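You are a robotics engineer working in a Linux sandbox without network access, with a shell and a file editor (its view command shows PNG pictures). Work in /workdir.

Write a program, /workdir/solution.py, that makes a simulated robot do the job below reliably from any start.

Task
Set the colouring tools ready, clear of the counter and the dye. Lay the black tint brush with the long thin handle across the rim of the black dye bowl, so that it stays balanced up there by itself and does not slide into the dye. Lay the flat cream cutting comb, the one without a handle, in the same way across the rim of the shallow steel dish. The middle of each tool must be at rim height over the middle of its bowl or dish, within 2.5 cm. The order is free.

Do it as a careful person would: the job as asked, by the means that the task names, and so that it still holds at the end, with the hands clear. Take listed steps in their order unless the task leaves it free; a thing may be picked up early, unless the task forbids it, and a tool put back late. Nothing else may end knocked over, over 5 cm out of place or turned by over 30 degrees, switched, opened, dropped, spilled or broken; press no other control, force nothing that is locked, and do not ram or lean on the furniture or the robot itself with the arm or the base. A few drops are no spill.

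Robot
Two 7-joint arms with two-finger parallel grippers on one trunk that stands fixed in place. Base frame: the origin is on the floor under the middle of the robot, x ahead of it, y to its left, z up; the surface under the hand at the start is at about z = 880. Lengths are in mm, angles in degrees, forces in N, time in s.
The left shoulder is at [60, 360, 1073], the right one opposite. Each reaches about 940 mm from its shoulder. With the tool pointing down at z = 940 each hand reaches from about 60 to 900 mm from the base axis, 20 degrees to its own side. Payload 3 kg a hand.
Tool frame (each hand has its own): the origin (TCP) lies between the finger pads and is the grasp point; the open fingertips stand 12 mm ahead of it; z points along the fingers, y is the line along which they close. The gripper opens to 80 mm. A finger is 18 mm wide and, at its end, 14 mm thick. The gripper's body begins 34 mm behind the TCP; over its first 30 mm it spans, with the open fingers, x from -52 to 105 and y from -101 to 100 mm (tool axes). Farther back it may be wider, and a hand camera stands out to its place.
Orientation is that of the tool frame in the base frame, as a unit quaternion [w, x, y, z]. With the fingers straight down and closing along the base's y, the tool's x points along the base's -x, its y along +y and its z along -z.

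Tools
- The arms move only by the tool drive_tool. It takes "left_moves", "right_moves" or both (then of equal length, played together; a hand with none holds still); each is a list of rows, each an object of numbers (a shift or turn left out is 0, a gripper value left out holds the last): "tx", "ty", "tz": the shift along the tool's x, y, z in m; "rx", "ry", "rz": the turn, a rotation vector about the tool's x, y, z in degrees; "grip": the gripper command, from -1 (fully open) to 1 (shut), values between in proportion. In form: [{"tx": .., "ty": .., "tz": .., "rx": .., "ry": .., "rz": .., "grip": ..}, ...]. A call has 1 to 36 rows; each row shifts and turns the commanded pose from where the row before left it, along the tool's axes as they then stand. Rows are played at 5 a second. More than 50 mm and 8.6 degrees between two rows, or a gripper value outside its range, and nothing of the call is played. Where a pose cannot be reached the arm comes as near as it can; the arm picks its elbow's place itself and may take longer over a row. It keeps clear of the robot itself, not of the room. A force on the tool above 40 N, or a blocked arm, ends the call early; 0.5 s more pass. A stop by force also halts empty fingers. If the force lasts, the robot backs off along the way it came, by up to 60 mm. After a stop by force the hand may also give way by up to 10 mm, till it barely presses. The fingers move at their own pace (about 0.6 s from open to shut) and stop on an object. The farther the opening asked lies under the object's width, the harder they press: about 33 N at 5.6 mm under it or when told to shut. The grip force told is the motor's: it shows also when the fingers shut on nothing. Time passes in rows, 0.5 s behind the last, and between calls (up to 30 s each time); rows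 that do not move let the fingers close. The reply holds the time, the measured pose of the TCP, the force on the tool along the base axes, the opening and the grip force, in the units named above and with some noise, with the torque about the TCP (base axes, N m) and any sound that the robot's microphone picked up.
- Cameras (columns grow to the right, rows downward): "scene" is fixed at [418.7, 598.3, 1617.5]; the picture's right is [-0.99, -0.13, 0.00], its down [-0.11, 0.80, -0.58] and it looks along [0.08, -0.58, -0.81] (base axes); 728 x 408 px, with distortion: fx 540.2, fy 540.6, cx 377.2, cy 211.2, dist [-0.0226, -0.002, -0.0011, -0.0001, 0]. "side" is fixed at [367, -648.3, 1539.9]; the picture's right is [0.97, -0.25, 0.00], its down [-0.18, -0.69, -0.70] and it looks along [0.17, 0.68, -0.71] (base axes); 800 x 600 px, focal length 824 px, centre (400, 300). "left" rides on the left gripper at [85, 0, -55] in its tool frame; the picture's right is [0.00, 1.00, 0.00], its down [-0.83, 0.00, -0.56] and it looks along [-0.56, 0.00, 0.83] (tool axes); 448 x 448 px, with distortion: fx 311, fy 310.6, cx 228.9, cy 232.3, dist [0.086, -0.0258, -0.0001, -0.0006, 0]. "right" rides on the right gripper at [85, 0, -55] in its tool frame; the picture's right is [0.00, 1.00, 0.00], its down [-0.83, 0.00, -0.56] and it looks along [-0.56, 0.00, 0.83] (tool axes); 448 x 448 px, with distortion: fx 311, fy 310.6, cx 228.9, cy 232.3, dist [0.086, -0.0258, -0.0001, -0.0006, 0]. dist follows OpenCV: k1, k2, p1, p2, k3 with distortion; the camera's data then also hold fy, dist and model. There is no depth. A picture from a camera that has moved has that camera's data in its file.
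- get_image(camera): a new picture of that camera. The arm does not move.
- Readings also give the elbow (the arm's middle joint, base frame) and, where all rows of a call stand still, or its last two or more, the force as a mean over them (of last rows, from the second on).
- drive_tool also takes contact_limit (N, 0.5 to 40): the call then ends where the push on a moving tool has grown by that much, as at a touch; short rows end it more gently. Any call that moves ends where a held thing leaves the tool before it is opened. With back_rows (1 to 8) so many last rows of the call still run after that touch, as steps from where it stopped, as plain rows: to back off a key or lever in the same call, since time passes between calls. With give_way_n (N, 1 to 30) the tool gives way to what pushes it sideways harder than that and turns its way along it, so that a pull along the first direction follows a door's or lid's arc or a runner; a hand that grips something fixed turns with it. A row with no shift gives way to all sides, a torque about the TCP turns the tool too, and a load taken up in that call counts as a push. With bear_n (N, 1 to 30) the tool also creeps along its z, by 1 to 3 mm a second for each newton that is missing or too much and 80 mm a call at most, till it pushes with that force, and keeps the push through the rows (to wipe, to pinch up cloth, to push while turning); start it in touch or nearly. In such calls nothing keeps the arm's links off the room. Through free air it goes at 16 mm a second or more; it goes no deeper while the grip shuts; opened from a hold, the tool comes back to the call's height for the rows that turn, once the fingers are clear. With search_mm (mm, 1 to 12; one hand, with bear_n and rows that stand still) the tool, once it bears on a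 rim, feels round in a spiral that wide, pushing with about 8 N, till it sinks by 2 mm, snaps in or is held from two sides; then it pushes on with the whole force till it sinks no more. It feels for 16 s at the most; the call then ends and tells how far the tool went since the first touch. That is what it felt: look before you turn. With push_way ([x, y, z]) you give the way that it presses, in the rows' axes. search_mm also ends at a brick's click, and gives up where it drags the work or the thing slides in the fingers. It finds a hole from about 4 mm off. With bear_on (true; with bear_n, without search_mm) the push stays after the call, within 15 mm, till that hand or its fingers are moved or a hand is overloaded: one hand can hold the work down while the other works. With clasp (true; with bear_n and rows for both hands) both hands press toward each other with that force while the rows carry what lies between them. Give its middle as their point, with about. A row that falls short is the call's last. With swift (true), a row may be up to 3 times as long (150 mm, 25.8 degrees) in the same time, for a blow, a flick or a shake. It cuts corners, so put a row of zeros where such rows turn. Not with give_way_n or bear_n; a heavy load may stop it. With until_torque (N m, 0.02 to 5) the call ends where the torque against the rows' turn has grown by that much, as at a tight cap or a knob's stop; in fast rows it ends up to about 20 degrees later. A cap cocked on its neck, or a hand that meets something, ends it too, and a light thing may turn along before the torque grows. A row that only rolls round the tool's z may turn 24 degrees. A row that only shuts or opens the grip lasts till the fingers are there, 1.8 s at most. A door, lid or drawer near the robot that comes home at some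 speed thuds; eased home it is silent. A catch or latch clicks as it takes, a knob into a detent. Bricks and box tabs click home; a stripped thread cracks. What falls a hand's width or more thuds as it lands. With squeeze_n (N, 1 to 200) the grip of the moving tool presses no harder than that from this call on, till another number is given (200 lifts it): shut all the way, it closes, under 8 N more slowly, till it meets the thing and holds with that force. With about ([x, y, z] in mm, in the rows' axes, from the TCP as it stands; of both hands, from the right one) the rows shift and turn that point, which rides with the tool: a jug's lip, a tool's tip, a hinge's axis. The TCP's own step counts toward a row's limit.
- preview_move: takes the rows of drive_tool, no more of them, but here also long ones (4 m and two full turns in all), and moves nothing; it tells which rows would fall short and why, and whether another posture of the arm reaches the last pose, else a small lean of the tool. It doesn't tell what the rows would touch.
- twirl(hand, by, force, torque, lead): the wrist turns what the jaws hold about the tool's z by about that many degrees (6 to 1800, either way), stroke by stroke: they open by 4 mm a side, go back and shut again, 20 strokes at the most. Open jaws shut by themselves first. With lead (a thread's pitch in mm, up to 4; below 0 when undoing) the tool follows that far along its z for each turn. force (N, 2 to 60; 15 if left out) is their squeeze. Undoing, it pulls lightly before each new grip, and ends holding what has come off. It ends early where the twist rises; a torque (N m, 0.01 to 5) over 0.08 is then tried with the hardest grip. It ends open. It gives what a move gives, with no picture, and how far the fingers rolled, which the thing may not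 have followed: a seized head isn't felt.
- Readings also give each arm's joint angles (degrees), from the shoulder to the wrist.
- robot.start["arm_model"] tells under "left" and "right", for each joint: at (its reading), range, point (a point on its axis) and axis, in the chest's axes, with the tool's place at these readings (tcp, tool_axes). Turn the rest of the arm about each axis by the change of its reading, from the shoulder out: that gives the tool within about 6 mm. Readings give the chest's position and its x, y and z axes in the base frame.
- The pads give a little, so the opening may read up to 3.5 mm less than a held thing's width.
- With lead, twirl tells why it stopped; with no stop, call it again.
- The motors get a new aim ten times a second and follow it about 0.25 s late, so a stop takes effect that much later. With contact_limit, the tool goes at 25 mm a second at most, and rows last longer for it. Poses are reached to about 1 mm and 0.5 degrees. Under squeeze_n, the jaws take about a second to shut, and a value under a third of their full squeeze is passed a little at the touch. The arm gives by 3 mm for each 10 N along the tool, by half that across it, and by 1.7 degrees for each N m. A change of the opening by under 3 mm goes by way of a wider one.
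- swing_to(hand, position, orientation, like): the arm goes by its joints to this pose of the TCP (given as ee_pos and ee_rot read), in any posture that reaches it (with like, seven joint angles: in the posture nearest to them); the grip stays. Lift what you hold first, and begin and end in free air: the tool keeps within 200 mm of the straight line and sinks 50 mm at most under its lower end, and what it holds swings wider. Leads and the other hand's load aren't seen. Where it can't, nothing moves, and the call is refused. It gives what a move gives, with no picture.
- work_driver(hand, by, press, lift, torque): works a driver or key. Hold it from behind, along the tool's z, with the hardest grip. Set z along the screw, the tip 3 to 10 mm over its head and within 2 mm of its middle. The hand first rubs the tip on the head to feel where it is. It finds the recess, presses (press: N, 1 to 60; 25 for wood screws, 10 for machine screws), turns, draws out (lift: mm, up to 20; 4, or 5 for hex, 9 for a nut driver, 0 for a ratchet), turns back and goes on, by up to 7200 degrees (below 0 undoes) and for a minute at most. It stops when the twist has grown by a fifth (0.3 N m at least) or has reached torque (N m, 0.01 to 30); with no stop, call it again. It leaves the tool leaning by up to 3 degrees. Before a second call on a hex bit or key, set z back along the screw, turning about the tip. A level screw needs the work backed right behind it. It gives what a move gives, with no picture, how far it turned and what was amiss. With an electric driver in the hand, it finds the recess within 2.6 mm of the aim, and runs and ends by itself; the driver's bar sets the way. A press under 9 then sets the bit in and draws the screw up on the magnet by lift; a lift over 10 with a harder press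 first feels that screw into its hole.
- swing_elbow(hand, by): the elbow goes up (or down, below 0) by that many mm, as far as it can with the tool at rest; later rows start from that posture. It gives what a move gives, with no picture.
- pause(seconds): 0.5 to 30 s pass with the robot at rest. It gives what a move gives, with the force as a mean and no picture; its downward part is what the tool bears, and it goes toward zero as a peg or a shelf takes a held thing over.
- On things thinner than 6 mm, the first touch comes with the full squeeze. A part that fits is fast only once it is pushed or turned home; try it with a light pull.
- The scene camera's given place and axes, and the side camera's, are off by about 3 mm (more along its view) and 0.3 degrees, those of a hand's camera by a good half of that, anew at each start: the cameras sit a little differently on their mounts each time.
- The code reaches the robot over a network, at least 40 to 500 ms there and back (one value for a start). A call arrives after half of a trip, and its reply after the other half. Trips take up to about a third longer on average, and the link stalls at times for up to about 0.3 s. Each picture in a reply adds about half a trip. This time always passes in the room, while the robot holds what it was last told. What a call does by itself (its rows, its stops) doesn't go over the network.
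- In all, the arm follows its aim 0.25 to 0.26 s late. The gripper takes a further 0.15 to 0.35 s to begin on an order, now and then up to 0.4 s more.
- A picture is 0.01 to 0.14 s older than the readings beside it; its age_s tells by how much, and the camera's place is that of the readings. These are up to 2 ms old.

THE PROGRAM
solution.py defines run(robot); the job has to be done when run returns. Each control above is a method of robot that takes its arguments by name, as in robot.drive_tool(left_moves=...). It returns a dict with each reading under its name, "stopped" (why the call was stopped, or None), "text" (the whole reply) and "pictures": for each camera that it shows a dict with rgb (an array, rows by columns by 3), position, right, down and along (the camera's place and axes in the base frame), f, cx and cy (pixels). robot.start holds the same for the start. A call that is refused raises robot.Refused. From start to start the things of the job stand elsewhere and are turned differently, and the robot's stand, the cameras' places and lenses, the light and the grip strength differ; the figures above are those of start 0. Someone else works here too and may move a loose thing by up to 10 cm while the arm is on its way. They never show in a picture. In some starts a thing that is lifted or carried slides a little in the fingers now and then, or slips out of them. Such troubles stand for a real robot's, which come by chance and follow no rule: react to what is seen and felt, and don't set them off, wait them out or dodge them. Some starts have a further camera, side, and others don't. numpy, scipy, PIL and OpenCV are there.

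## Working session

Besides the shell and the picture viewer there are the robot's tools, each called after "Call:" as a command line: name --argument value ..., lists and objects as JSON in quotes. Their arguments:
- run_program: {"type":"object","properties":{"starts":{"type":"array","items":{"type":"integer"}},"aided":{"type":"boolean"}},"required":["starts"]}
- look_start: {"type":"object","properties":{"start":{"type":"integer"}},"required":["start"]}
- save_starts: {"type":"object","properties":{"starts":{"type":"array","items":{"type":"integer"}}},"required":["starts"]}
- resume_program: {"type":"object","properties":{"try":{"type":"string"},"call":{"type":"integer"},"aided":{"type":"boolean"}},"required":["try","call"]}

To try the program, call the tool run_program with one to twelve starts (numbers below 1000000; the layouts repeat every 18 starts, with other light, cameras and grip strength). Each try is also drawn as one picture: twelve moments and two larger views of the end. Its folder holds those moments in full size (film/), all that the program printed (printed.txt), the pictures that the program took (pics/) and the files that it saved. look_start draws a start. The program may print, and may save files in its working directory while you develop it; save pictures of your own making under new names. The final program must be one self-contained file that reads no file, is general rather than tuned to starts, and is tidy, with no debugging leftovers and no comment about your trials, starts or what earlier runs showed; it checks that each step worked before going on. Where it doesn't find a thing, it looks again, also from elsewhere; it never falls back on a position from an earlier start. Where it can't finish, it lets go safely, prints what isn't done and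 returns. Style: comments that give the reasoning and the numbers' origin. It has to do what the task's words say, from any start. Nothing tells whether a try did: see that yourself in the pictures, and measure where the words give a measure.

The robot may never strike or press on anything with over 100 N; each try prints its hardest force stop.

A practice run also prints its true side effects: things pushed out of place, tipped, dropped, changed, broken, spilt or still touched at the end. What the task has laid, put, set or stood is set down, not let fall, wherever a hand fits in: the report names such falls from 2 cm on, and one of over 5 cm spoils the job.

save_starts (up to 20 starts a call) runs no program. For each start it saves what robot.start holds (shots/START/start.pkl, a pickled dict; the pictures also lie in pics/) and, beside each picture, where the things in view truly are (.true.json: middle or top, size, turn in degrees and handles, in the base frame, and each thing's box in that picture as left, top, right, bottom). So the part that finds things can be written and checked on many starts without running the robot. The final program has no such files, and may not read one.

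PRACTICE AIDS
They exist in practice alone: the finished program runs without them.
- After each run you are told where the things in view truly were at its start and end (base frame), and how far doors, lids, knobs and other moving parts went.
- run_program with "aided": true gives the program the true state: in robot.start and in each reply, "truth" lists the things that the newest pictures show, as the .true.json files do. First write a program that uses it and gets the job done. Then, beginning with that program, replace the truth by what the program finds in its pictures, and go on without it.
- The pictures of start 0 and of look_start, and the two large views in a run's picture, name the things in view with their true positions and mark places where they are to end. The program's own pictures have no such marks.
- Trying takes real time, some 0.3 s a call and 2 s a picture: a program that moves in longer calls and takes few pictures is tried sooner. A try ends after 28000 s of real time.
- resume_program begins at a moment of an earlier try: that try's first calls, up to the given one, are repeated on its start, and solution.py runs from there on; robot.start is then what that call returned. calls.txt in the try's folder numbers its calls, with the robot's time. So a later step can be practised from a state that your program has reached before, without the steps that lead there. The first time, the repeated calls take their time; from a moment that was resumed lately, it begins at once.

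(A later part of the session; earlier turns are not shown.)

View /workdir/v/scene0.png

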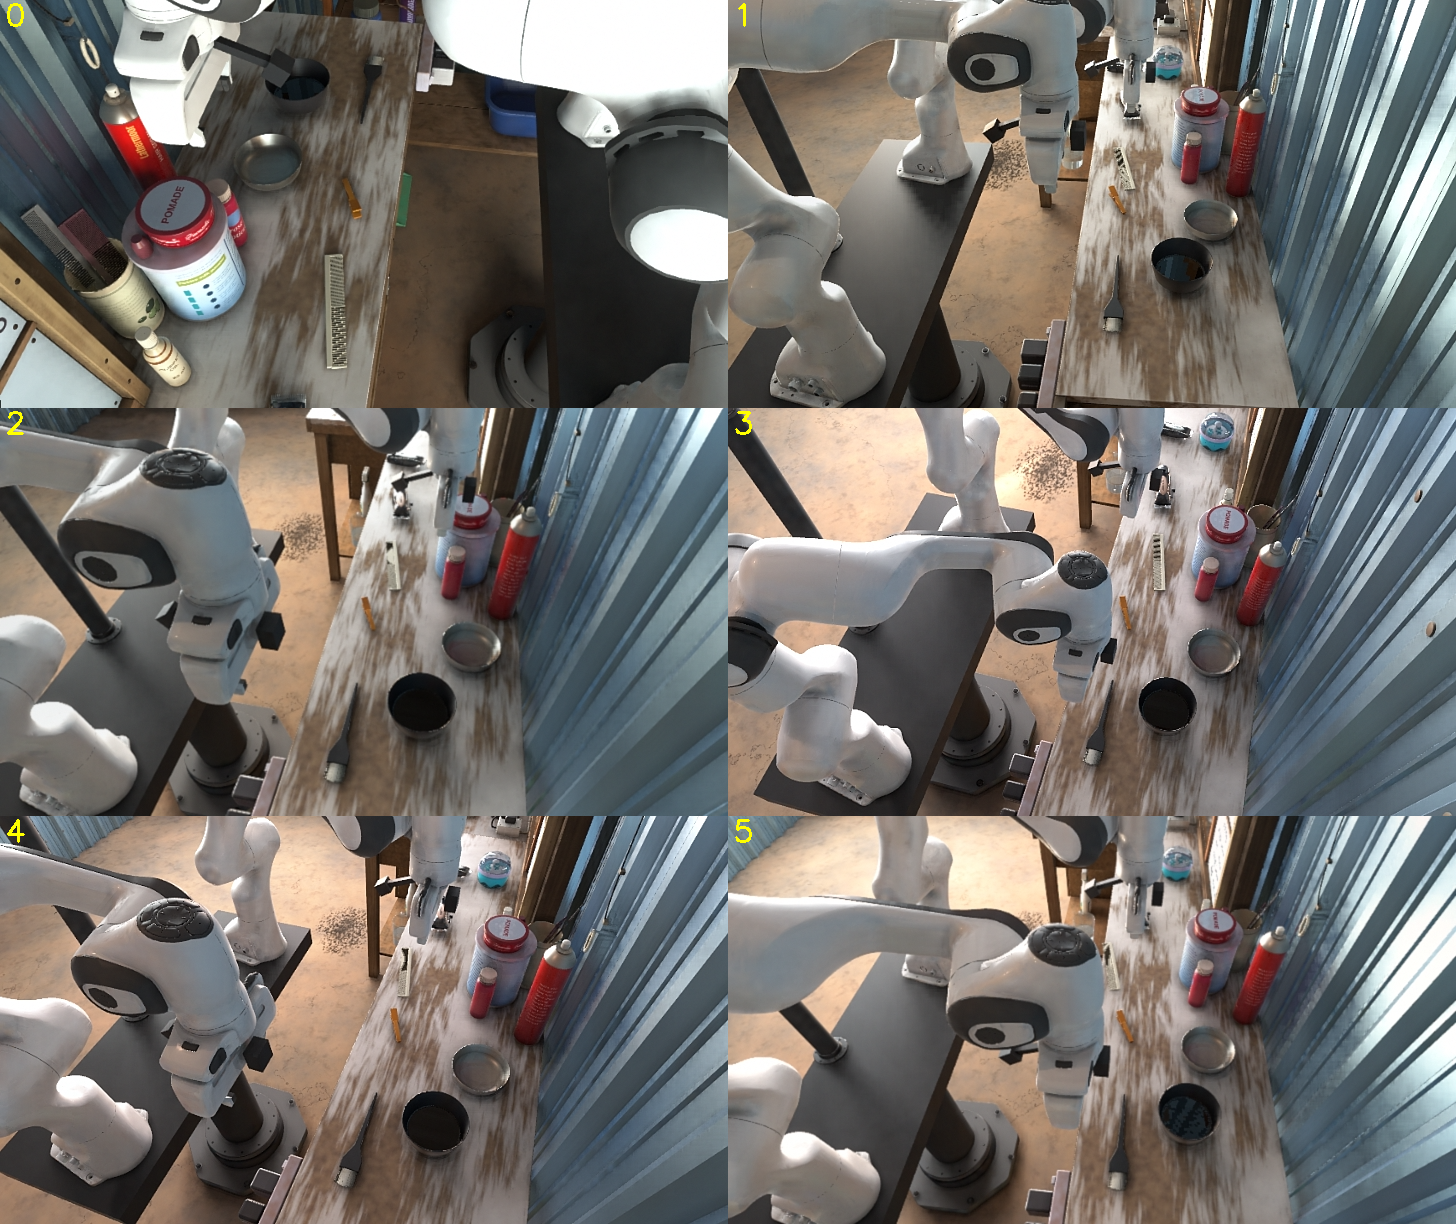

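View /workdir/v/scene1.png

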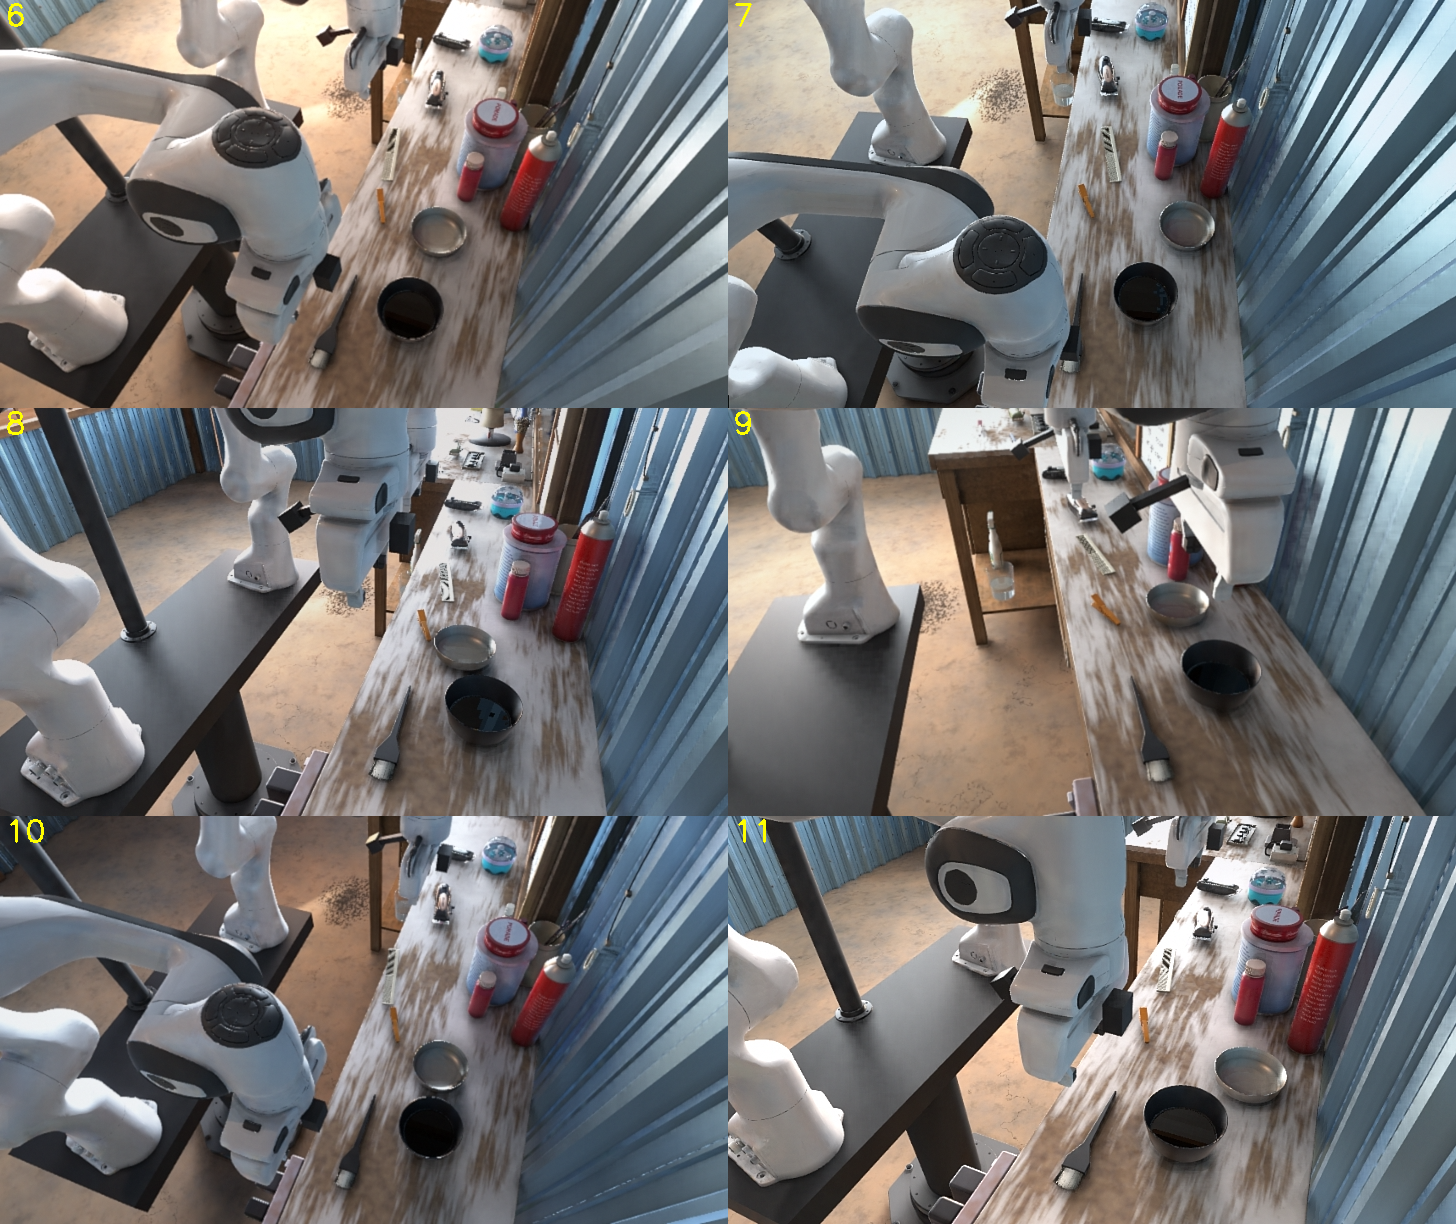

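View /workdir/v/scene2.png

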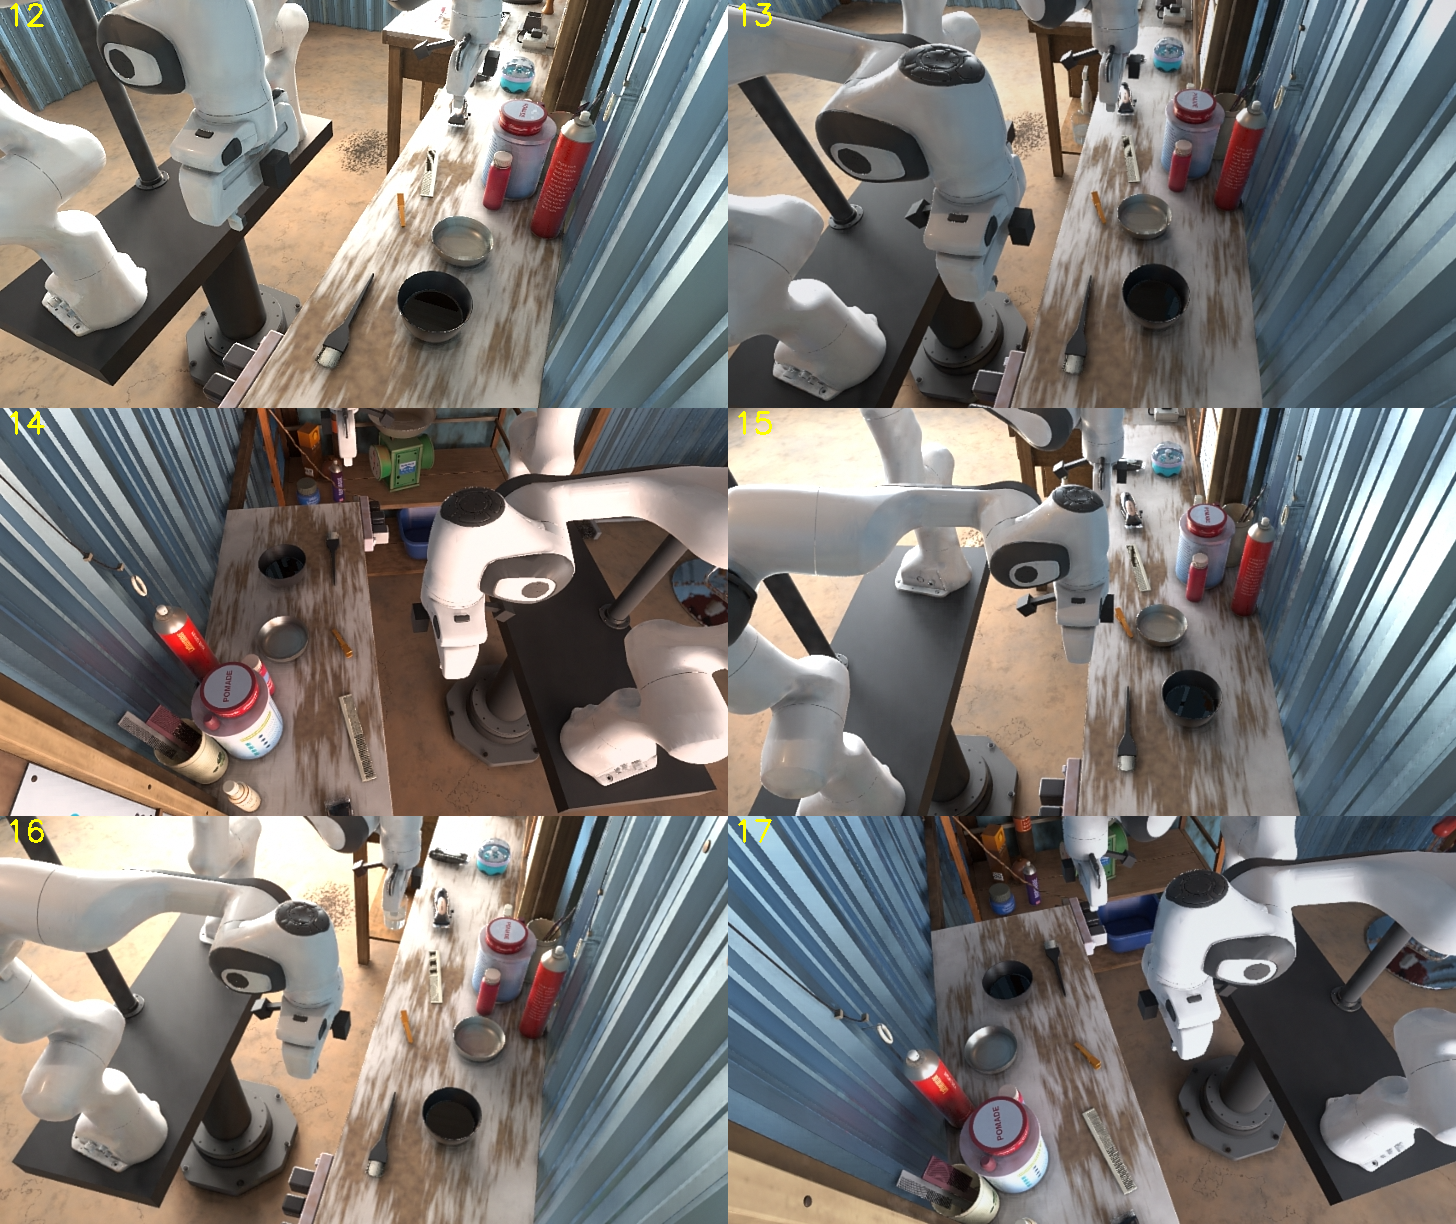

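```bash
cd /workdir; python3 -c "
import cv2,numpy as np
ims=[]
for s in (1,3,4,8,13,14):
  for c in ('left','right'):
    im=cv2.imread(f'shots/{s}/pics/000_{c}.png'); cv2.putText(im,str(s)+c,(5,25),0,1,(0,255,255),2); ims.append(im)
cv2.imwrite(f'v/h.png',np.vstack([np.hstack(ims[i:i+4]) for i in (0,4,8)]))
im=cv2.imread('shots/0/pics/000_side.png')
cv2.imwrite('v/z.png',np.hstack([cv2.resize(im[340:560,430:680],None,fx=3.5,fy=3.5,interpolation=cv2.INTER_CUBIC),cv2.resize(im[100:320,300:600],None,fx=3.5,fy=3.5,interpolation=cv2.INTER_CUBIC)]))
"
```

```text
(no output)
```

View /workdir/v/h.png

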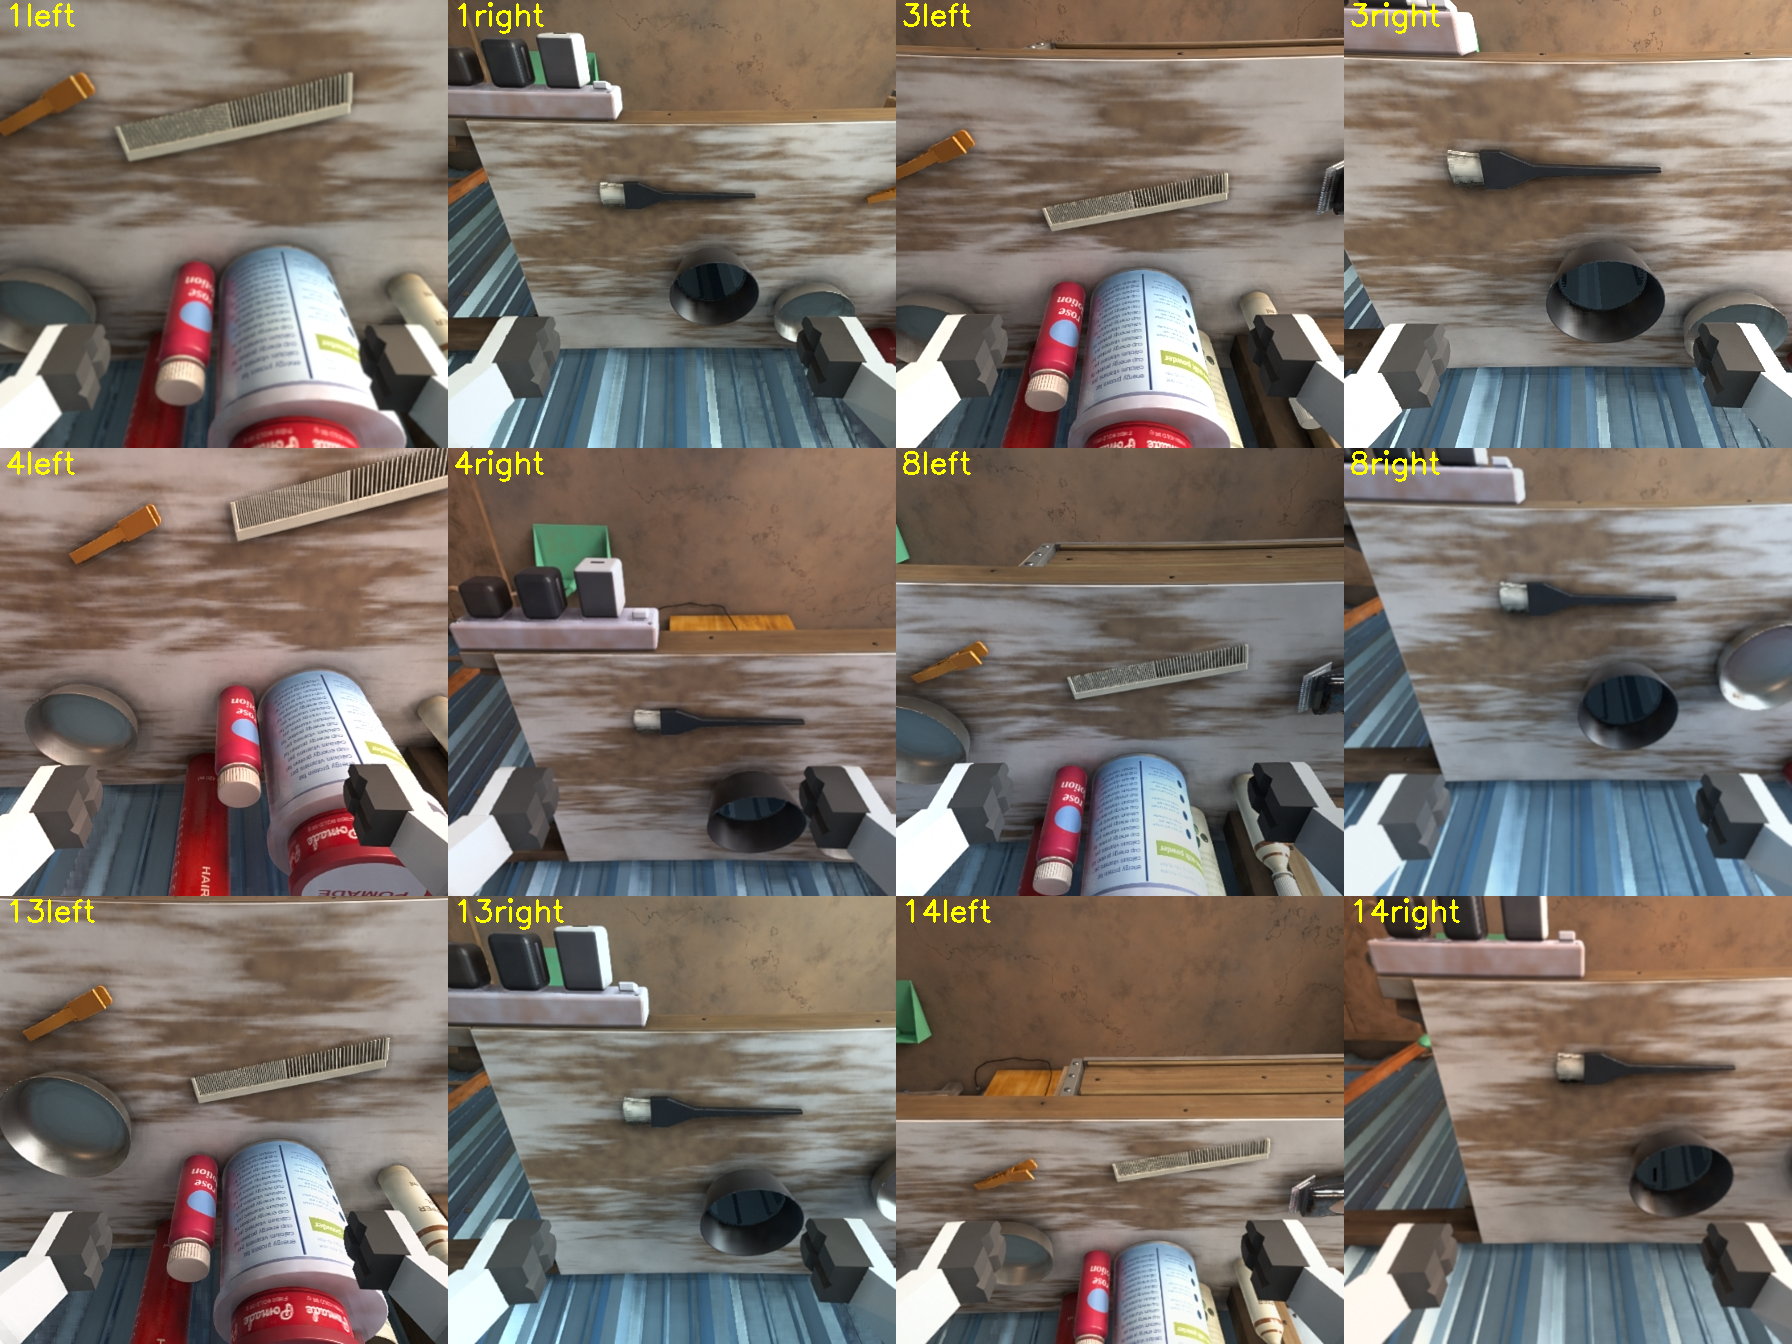

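View /workdir/v/z.png

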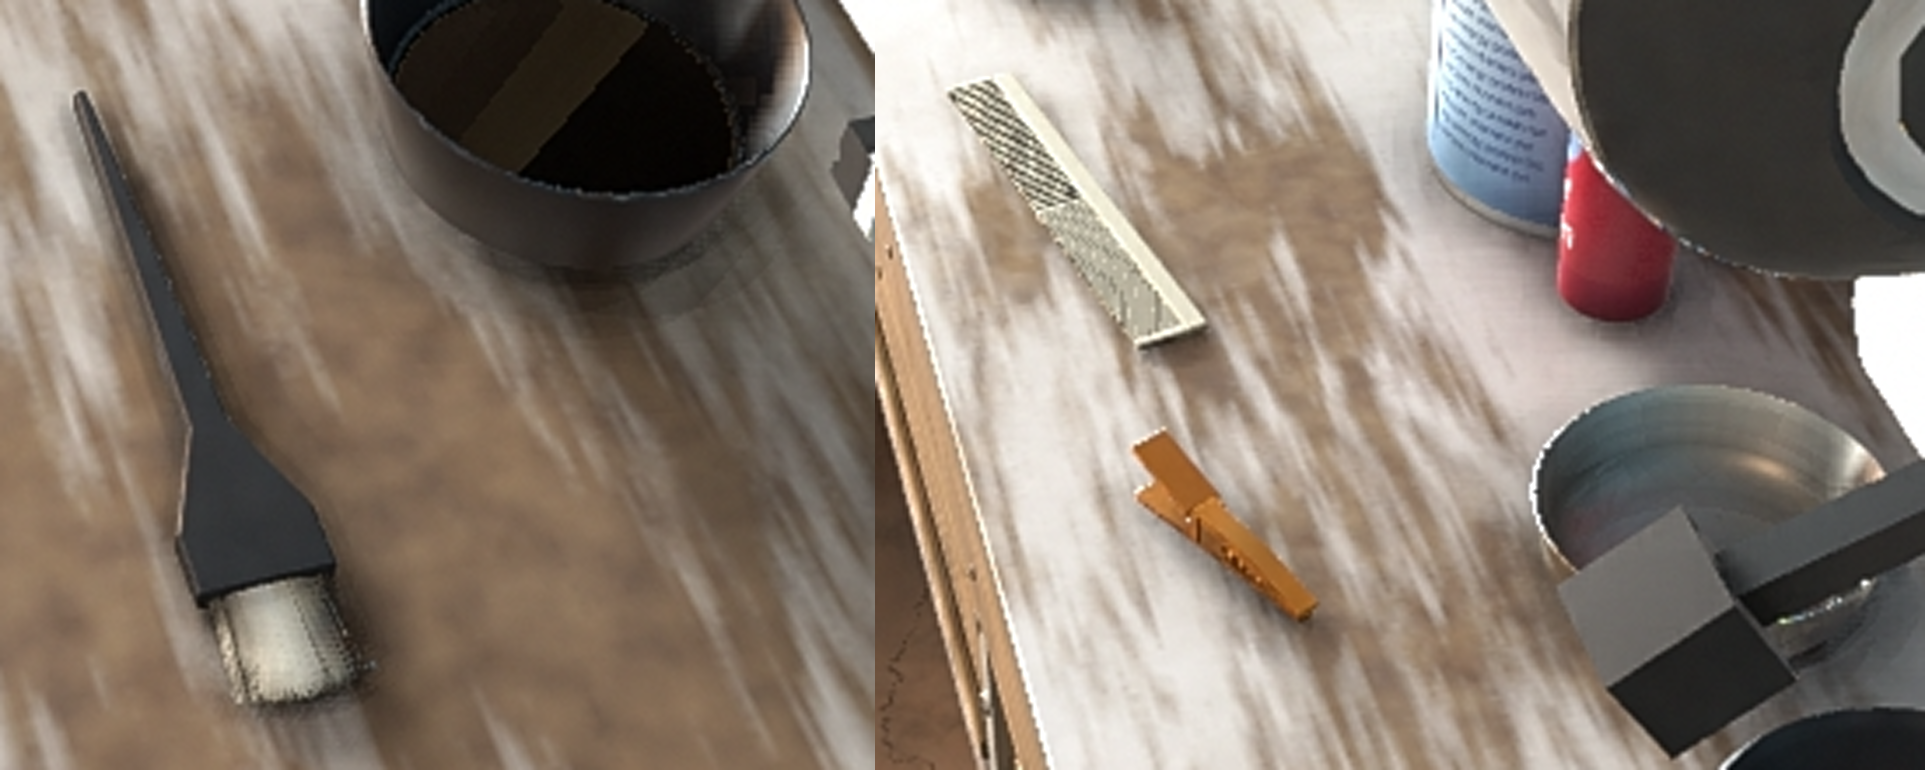

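```bash
cd /workdir; mkdir -p dev; cat > dev/base.py <<'E'
import numpy as np, pickle, time
from scipy.spatial.transform import Rotation as Rot
DOWN=np.diag([-1.,1,-1])
def rz(a): return Rot.from_euler('z',a,degrees=True).as_matrix()
def ry(a): return Rot.from_euler('y',a,degrees=True).as_matrix()
def ori(yaw,tilt=0): return rz(yaw)@DOWN@ry(tilt)
class B:
    def __init__(s,robot): s.r=robot; s.last=robot.start; s.log=[]
    def pose(s,h):
        q=s.last[h+'_ee_rot']; return np.array(s.last[h+'_ee_pos'],float),Rot.from_quat([q[1],q[2],q[3],q[0]]).as_matrix()
    def rows(s,h,p,R,n):
        p0,R0=s.pose(h); rv=Rot.from_matrix(R0.T@R).as_rotvec(); out=[]
        for i in range(n):
            Ri=R0@Rot.from_rotvec(rv*i/n).as_matrix(); t=Ri.T@(np.array(p)-p0)/n/1000; r=np.degrees(rv)/n
            out.append(dict(tx=t[0],ty=t[1],tz=t[2],rx=r[0],ry=r[1],rz=r[2]))
        return [{k:float(v) for k,v in o.items()} for o in out]
    def go(s,goals,step=35,grip=None,**kw):
        n=1
        for h,(p,R) in goals.items():
            p0,R0=s.pose(h); n=max(n,int(np.ceil(np.linalg.norm(np.array(p)-p0)/step)),int(np.ceil(np.degrees(Rot.from_matrix(R0.T@R).magnitude())/7)))
        a={h+'_moves':s.rows(h,p,R,n) for h,(p,R) in goals.items()}
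        if grip is not None:
            for v in a.values(): v[0]['grip']=grip
        s.last=s.r.drive_tool(**a,**kw)
        for h,(p,R) in goals.items():
            p0,R0=s.pose(h); print('go',h,np.round(p,1),'err',np.round(p0-p,1),round(np.degrees(Rot.from_matrix(R0.T@R).magnitude()),2),'t',s.last['time'],s.last['stopped'],list(s.last.get('pictures',{})),s.last[h+'_joint angles'],s.last[h+'_ft_force'],s.last[h+'_grip_width'])
        return s.last
    def pic(s,c,tag=''):
        r=s.r.get_image(camera=c); s.log.append((tag,c,r)); return r
    def save(s): pickle.dump(s.log,open('log.pkl','wb'))
E
cat dev/base.py > solution.py; cat >> solution.py <<'E'
def run(robot):
    b=B(robot)
    pl,_=b.pose('left'); pr,_=b.pose('right')
    t=time.time()
    r=b.go({'left':([pl[0],pl[1],1240],ori(0)),'right':([pr[0],pr[1],1240],ori(0))})
    print(r['text']); print(list(r)); print(time.time()-t)
    r=b.pic('left'); print(r['text']); print(list(r)); print(r.get('truth'))
    r=robot.preview_move(left_moves=[dict(tx=-0.2,tz=0.2),dict(tx=-0.2)]); print(r['text']); print(list(r))
    # look at the left hand from the side with the right camera
    b.go({'left':([480,200,1150],ori(0)),'right':([480,-170,1200],ori(90))})
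    Rr=ori(90,-56)
    b.go({'right':([480,-120,1300],Rr)})
    b.pic('right','side_of_left'); b.pic('side'); b.pic('scene')
    b.go({'left':([480,200,1150],ori(-90))})
    b.pic('right','back_of_left'); b.pic('side')
    b.go({'left':([480,200,1150],ori(90))},grip=0.0)
    b.pic('right','front_of_left'); b.pic('left')
    b.save()
E
```

```text
(no output)
```

Call:
run_program --starts '[0]' --aided true

```text
start 0: the program ran to its end; ended at 18 s after 14 calls; force stops 0; side effects: tint brush lies in tint bowl, not on its rim; picture: runs/002_start0/film.png
truly, at the start (base frame, mm): tint brush middle [550.0, -230.0, 884.0], turned -90.0 degrees; tint bowl middle [680.0, -180.0, 908.0], turned -90.0 degrees; cutting comb middle [530.0, 256.0, 882.0], turned -78.0 degrees; coin dish middle [694.0, 4.0, 895.0], turned -93.0 degrees; pomade lid middle [729.0, 235.0, 1071.0], turned -90.0 degrees; pomade tin middle [729.0, 235.0, 1057.0], turned -90.0 degrees; hair spray can button middle [832.0, 117.0, 1149.0], slid to -0.0 (shut 0.0, open 3.0); tin lid middle [735.0, 244.0, 1037.0], turned -122.0 degrees; lid middle [715.0, 154.0, 1004.0], turned -124.0 degrees; alum stick middle [758.0, 288.0, 1056.0], turned -90.0 degrees; hair spray can middle [832.0, 117.0, 1010.0], turned -123.0 degrees; lotion bottle middle [715.0, 154.0, 944.0], turned -124.0 degrees; milk powder tin middle [735.0, 244.0, 959.0], turned -122.0 degrees; handled comb middle [817.0, 293.0, 987.0], turned -30.0 degrees; handled comb middle [840.0, 314.0, 1003.0], turned -33.0 degrees; lid middle [728.0, 386.0, 1010.0], turned -119.0 degrees
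truly, at the end (base frame, mm): tint brush middle [550.0, -230.0, 884.0], turned -90.0 degrees; tint bowl middle [680.0, -180.0, 908.0], turned -90.0 degrees; cutting comb middle [530.0, 256.0, 882.0], turned -78.0 degrees; coin dish middle [694.0, 4.0, 895.0], turned -93.0 degrees; pomade lid middle [729.0, 235.0, 1071.0], turned -90.0 degrees; pomade tin middle [729.0, 235.0, 1057.0], turned -90.0 degrees; lid middle [715.0, 154.0, 1004.0], turned -124.0 degrees; tin lid middle [735.0, 244.0, 1037.0], turned -122.0 degrees; orange hair clip jaw middle [539.0, 52.0, 892.0], turned to -0.0 degrees (shut 0.0, open 30.0); alum stick middle [758.0, 288.0, 1056.0], turned -90.0 degrees; hair clip middle [540.0, 50.0, 881.0], turned -65.0 degrees; lotion bottle middle [715.0, 154.0, 944.0], turned -124.0 degrees; milk powder tin middle [735.0, 244.0, 959.0], turned -122.0 degrees; lid middle [728.0, 386.0, 1010.0], turned -119.0 degrees; hair spray can button middle [832.0, 117.0, 1149.0], slid to -0.0 (shut 0.0, open 3.0); black hair clipper taper lever middle [581.0, 464.0, 907.0], turned to -0.0 degrees (shut 0.0, open 50.0)
truly, parts that move: hair spray can button slides from 0 (shut) to 3 (open) mm: -0 at the start, -0 to -0 on the way, -0 at the end; orange hair clip jaw turns from 0 (shut) to 30 (open) degrees: -0 at the start, -0 to -0 on the way, -0 at the end; black hair clipper taper lever turns from 0 (shut) to 50 (open) degrees: -0 at the start, -0 to -0 on the way, -0 at the end
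 -0.0, 'shut_open': [0.0, 3.0]}, {'name': 'pomade lid', 'centre': [729.0, 235.0, 1071.0], 'size': [96.0, 95.0, 8.0], 'yaw': -90.0, 'tilt': 0, 'foot_top_z': [1067.0, 1075.0]}, {'name': 'pomade tin', 'centre': [729.0, 235.0, 1057.0], 'size': [88.0, 88.0, 31.0], 'yaw': -90.0, 'tilt': 0, 'foot_top_z': [1041.0, 1072.0]}, {'name': 'tin lid', 'centre': [735.0, 244.0, 1037.0], 'size': [137.0, 135.0, 9.0], 'yaw': -122.0, 'tilt': 0, 'foot_top_z': [1032.0, 1041.0]}, {'name': 'lid', 'centre': [715.0, 154.0, 1004.0], 'size': [36.0, 36.0, 14.0], 'yaw': -124.0, 'tilt': 0, 'foot_top_z': [997.0, 1011.0]}, {'name': 'alum stick', 'centre': [758.0, 288.0, 1056.0], 'size': [21.0, 21.0, 30.0], 'yaw': -90.0, 'tilt': 0, 'foot_top_z': [1041.0, 1071.0]}, {'name': 'hair spray can', 'centre': [832.0, 117.0, 1010.0], 'size': [59.0, 59.0, 260.0], 'yaw': -123.0, 'tilt': 0, 'foot_top_z': [880.0, 1140.0]}, {'name': 'lotion bottle', 'centre': [715.0, 154.0, 944.0], 'size': [42.0, 42.0, 128.0], 'yaw': -124.0, 'tilt': 0, 'foot_top_z': [880.0, 1008.0]}, {'name': 'handled comb', 'centre': [817.0, 293.0, 987.0], 'size': [212.0, 36.0, 4.0], 'yaw': -30.0, 'tilt': 75, 'foot_top_z': [884.0, 1090.0]}, {'name': 'milk powder tin', 'centre': [735.0, 244.0, 959.0], 'size': [127.0, 126.0, 158.0], 'yaw': -122.0, 'tilt': 0, 'foot_top_z': [880.0, 1038.0]}, {'name': 'handled comb', 'centre': [840.0, 314.0, 1003.0], 'size': [245.0, 24.0, 4.0], 'yaw': -33.0, 'tilt': 106, 'foot_top_z': [884.0, 1121.0]}, {'name': 'lid', 'centre': [728.0, 386.0, 1010.0], 'size': [20.0, 20.0, 22.0], 'yaw': -119.0, 'tilt': 0, 'foot_top_z': [999.0, 1021.0]}]
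left hand would fall short: row 1, 2 (row 1: the arm is stretched; short by 118.0 mm and 0.0 degrees; no clear posture reaches the last pose from here)
['stopped', 'text', 'left hand would fall short', 'truth', 'pictures']
go left [ 480  200 1150] err [0.2 1.2 0.7] 0.11 t 4.8 None [] [14.2, -20.0, 5.8, 127.9, 2.1, 71.9, 18.9] [0.7, -0.8, -0.7] 79.8
go right [ 480 -170 1200] err [-1.4  0.1 -0.7] 0.26 t 4.8 None [] [17.8, -18.4, 5.7, 119.4, 1.6, 78.9, -67.0] [0.9, -0.2, 0.0] 79.7
go right [ 480 -120 1300] err [ 1.3 -0.6  0.7] 0.38 t 7.3 None [] [25.4, -24.3, -10.7, 123.1, 52.9, 71.6, -88.9] [-0.8, -0.2, 0.1] 79.7
go left [ 480  200 1150] err [0.1 0.2 0.4] 0.34 t 11.2 None [] [26.1, -19.7, -4.7, 127.7, -1.7, 72.1, -68.0] [-0.3, -0.2, -0.4] 79.8
go left [ 480  200 1150] err [-0.5 -1.1 -0.5] 0.16 t 17.4 None [] [107.0, -59.2, -59.4, 123.8, -47.9, 94.5, -208.7] [-0.3, -1.1, 0.6] 40.0
```

```bash
cd /workdir; ls -R runs/002_start0 | head -50; cut -c1-300 runs/002_start0/printed.txt | head -50; cat runs/002_start0/calls.txt | cut -c1-200
```

```text
runs/002_start0:
calls.txt
film
film.png
log.pkl
pics
printed.txt
solution.py

runs/002_start0/film:
00_0s.png
01_0s.png
02_7s.png
03_7s.png
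04_7s.png
05_8s.png
06_8s.png
07_17s.png
08_17s.png
09_17s.png
10_18s.png
11_18s.png

runs/002_start0/pics:
000_left.json
000_left.png
000_right.json
000_right.png
000_scene.json
000_scene.png
000_side.json
000_side.png
002_left.json
002_left.png
007_right.json
007_right.png
008_side.json
008_side.png
009_scene.json
009_scene.png
011_right.json
011_right.png
012_side.json
012_side.png
015_right.json
015_right.png
016_left.json
016_left.png
go left [ 677.7  159.6 1240. ] err [ 0.  -0.7 -1.2] 0.0 t 1.2 None [] [14.2, 19.3, 5.1, 67.9, -1.7, 92.9, 18.9] [0.8, 0.0, 0.2] 79.8
go right [ 607.6 -343.4 1240. ] err [0.6 0.5 0.2] 0.11 t 1.2 None [] [2.2, -2.0, -0.3, 96.0, 0.0, 85.9, 1.8] [0.1, 0.4, 0.0] 79.7
time: 1.2
left_ee_pos: [677.7, 158.9, 1238.8]
left_ee_rot: [0.0, 0.0, 1.0, 0.0]
left_ft_force: [0.8, 0.0, 0.2]
left_torque: [-0.01, 0.02, 0.02]
left_grip_width: 79.8
left_grasp_force: 0.1
left_joint angles: [14.2, 19.3, 5.1, 67.9, -1.7, 92.9, 18.9]
left_elbow: [239.1, 303.4, 1342.0]
right_ee_pos: [608.2, -342.9, 1240.2]
right_ee_rot: [0.001, 0.0, 1.0, 0.0]
right_ft_force: [0.1, 0.4, 0.0]
right_torque: [-0.01, 0.03, 0.01]
right_grip_width: 79.7
right_grasp_force: 0.1
right_joint angles: [2.2, -2.0, -0.3, 96.0, 0.0, 85.9, 1.8]
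right_elbow: [133.7, -358.2, 1394.5]
left joints allow a turn about the tool's z of: [230.0, -100.0]
right joints allow a turn about the tool's z of: [110.0, -210.0]
chest position: [0.1, -0.0, 1073.1]
chest axes: [[1.0, 0.0, -0.0002], [0.0, 1.0, 0.0], [0.0002, 0.0, 1.0]]
['stopped', 'text', 'time', 'left_ee_pos', 'left_ee_rot', 'left_ft_force', 'left_torque', 'left_grip_width', 'left_grasp_force', 'left_joint angles', 'left_elbow', 'right_ee_pos', 'right_ee_rot', 'right_ft_force', 'right_torque', 'right_grip_width', 'right_grasp_force', 'right_joint angles', 'right_
0.8431289196014404
taken
['stopped', 'text', 'taken', 'truth', 'pictures']
[{'name': 'tint brush', 'centre': [550.0, -230.0, 884.0], 'size': [199.0, 38.0, 8.0], 'yaw': -90.0, 'tilt': 0, 'foot_top_z': [880.0, 888.0]}, {'name': 'tint bowl', 'centre': [680.0, -180.0, 908.0], 'size': [124.0, 121.0, 56.0], 'yaw': -90.0, 'tilt': 0, 'foot_top_z': [880.0, 936.0]}, {'name': 'cuttin
left hand would fall short: row 1, 2 (row 1: the arm is stretched; short by 118.0 mm and 0.0 degrees; no clear posture reaches the last pose from here)
['stopped', 'text', 'left hand would fall short', 'truth', 'pictures']
go left [ 480  200 1150] err [0.2 1.2 0.7] 0.11 t 4.8 None [] [14.2, -20.0, 5.8, 127.9, 2.1, 71.9, 18.9] [0.7, -0.8, -0.7] 79.8
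go right [ 480 -170 1200] err [-1.4  0.1 -0.7] 0.26 t 4.8 None [] [17.8, -18.4, 5.7, 119.4, 1.6, 78.9, -67.0] [0.9, -0.2, 0.0] 79.7
go right [ 480 -120 1300] err [ 1.3 -0.6  0.7] 0.38 t 7.3 None [] [25.4, -24.3, -10.7, 123.1, 52.9, 71.6, -88.9] [-0.8, -0.2, 0.1] 79.7
go left [ 480  200 1150] err [0.1 0.2 0.4] 0.34 t 11.2 None [] [26.1, -19.7, -4.7, 127.7, -1.7, 72.1, -68.0] [-0.3, -0.2, -0.4] 79.8
go left [ 480  200 1150] err [-0.5 -1.1 -0.5] 0.16 t 17.4 None [] [107.0, -59.2, -59.4, 123.8, -47.9, 94.5, -208.7] [-0.3, -1.1, 0.6] 40.0
1 1.2 s drive_tool
2 1.4 s get_image
3 1.6 s preview_move
4 4.8 s drive_tool
5 7.3 s drive_tool
6 7.4 s get_image
7 7.6 s get_image
8 7.8 s get_image
9 11.2 s drive_tool
10 11.3 s get_image
11 11.5 s get_image
12 17.4 s drive_tool
13 17.6 s get_image
14 17.8 s get_image
```

```bash
cd /workdir/runs/002_start0/pics; python3 -c "
import cv2,numpy as np
ims=[cv2.resize(cv2.imread(f),None,fx=1.7,fy=1.7,interpolation=cv2.INTER_CUBIC) for f in ['007_right.png','011_right.png','015_right.png','016_left.png']]
cv2.imwrite('/workdir/v/z.png',np.vstack([np.hstack(ims[:2]),np.hstack(ims[2:])]))"
```

```text
(no output)
```

View /workdir/v/z.png

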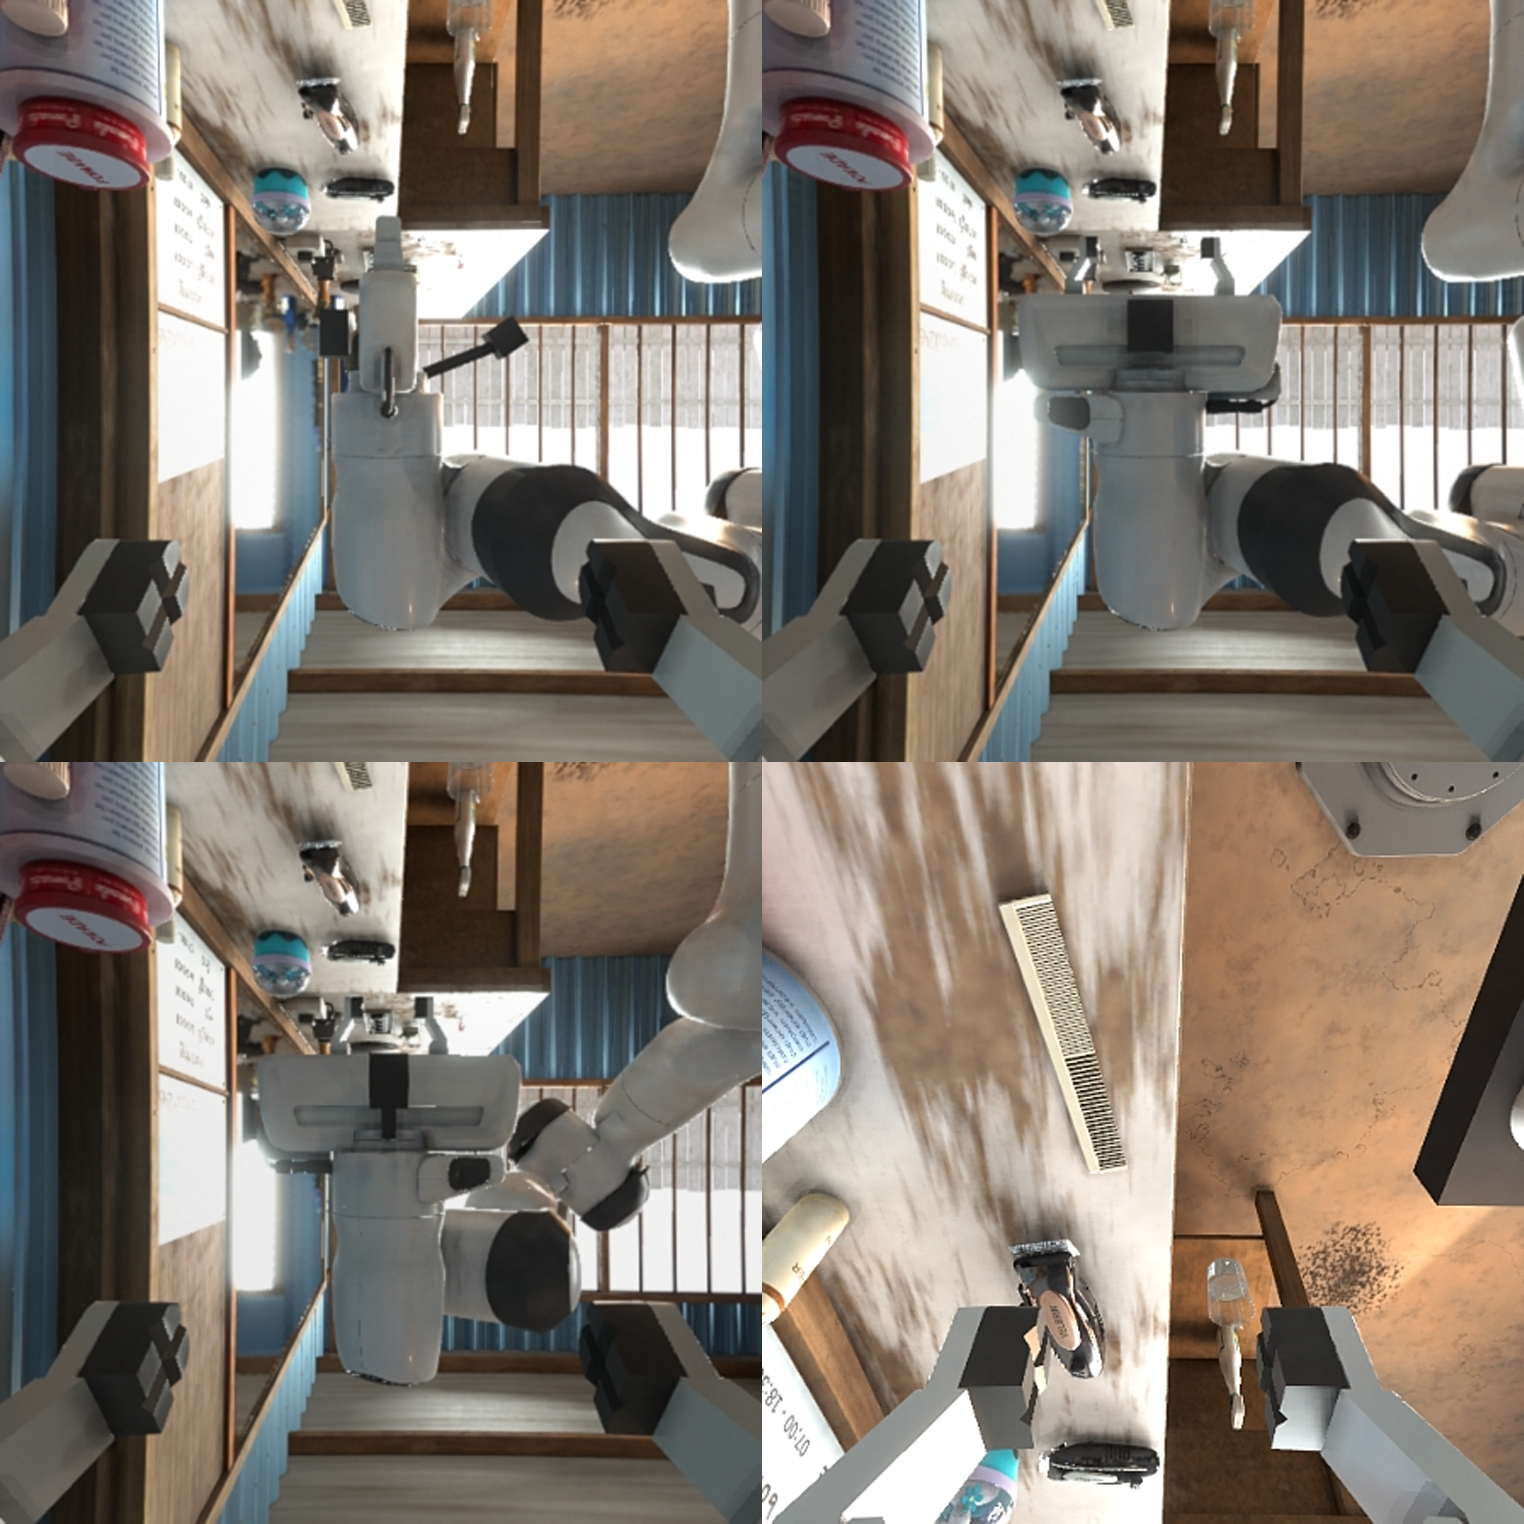

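```bash
cd /workdir; cat > dev/u.py <<'E'
import numpy as np, cv2, pickle, json, glob
def project(cam,P):
    d=np.asarray(P,float)-cam['position']; z=d@cam['along']; x=d@cam['right']/z; y=d@cam['down']/z
    k=cam.get('dist',np.zeros(5)); r2=x*x+y*y; g=1+k[0]*r2+k[1]*r2*r2+k[4]*r2**3
    xd=x*g+2*k[2]*x*y+k[3]*(r2+2*x*x); yd=y*g+k[2]*(r2+2*y*y)+2*k[3]*x*y
    return np.stack([cam['f']*xd+cam['cx'],cam.get('fy',cam['f'])*yd+cam['cy']],-1)
E
python3 -c "
import sys; sys.path.insert(0,'dev')
from u import *
L=pickle.load(open('runs/002_start0/log.pkl','rb'))
out=[]
for tag,c,r in L:
    if tag in('side_of_left','back_of_left'):
        cam=r['pictures'][c]
        a,b=np.meshgrid(np.arange(-170,130,1/3),np.arange(290,-20,-1/3))
        P=np.stack([480+a,200+0*a,1150+b],-1)
        uv=project(cam,P).astype('f4'); im=cv2.remap(cam['rgb'],uv[...,0],uv[...,1],cv2.INTER_CUBIC)[...,::-1].copy()
        for x in range(-160,130,20): cv2.line(im,((x+170)*3,0),((x+170)*3,930),(0,255,255),1); cv2.putText(im,str(x),((x+170)*3,15),0,.45,(0,0,255),1)
        for z in range(0,290,20): cv2.line(im,(0,(290-z)*3),(900,(290-z)*3),(0,255,255),1); cv2.putText(im,str(z),(0,(290-z)*3),0,.45,(0,0,255),1)
        out.append(im); print(cam['position'])
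cv2.imwrite('v/z.png',np.hstack(out))
"
```

```text
[ 482.2 -213.6 1260.8]
[ 482.2 -213.6 1260.8]
```

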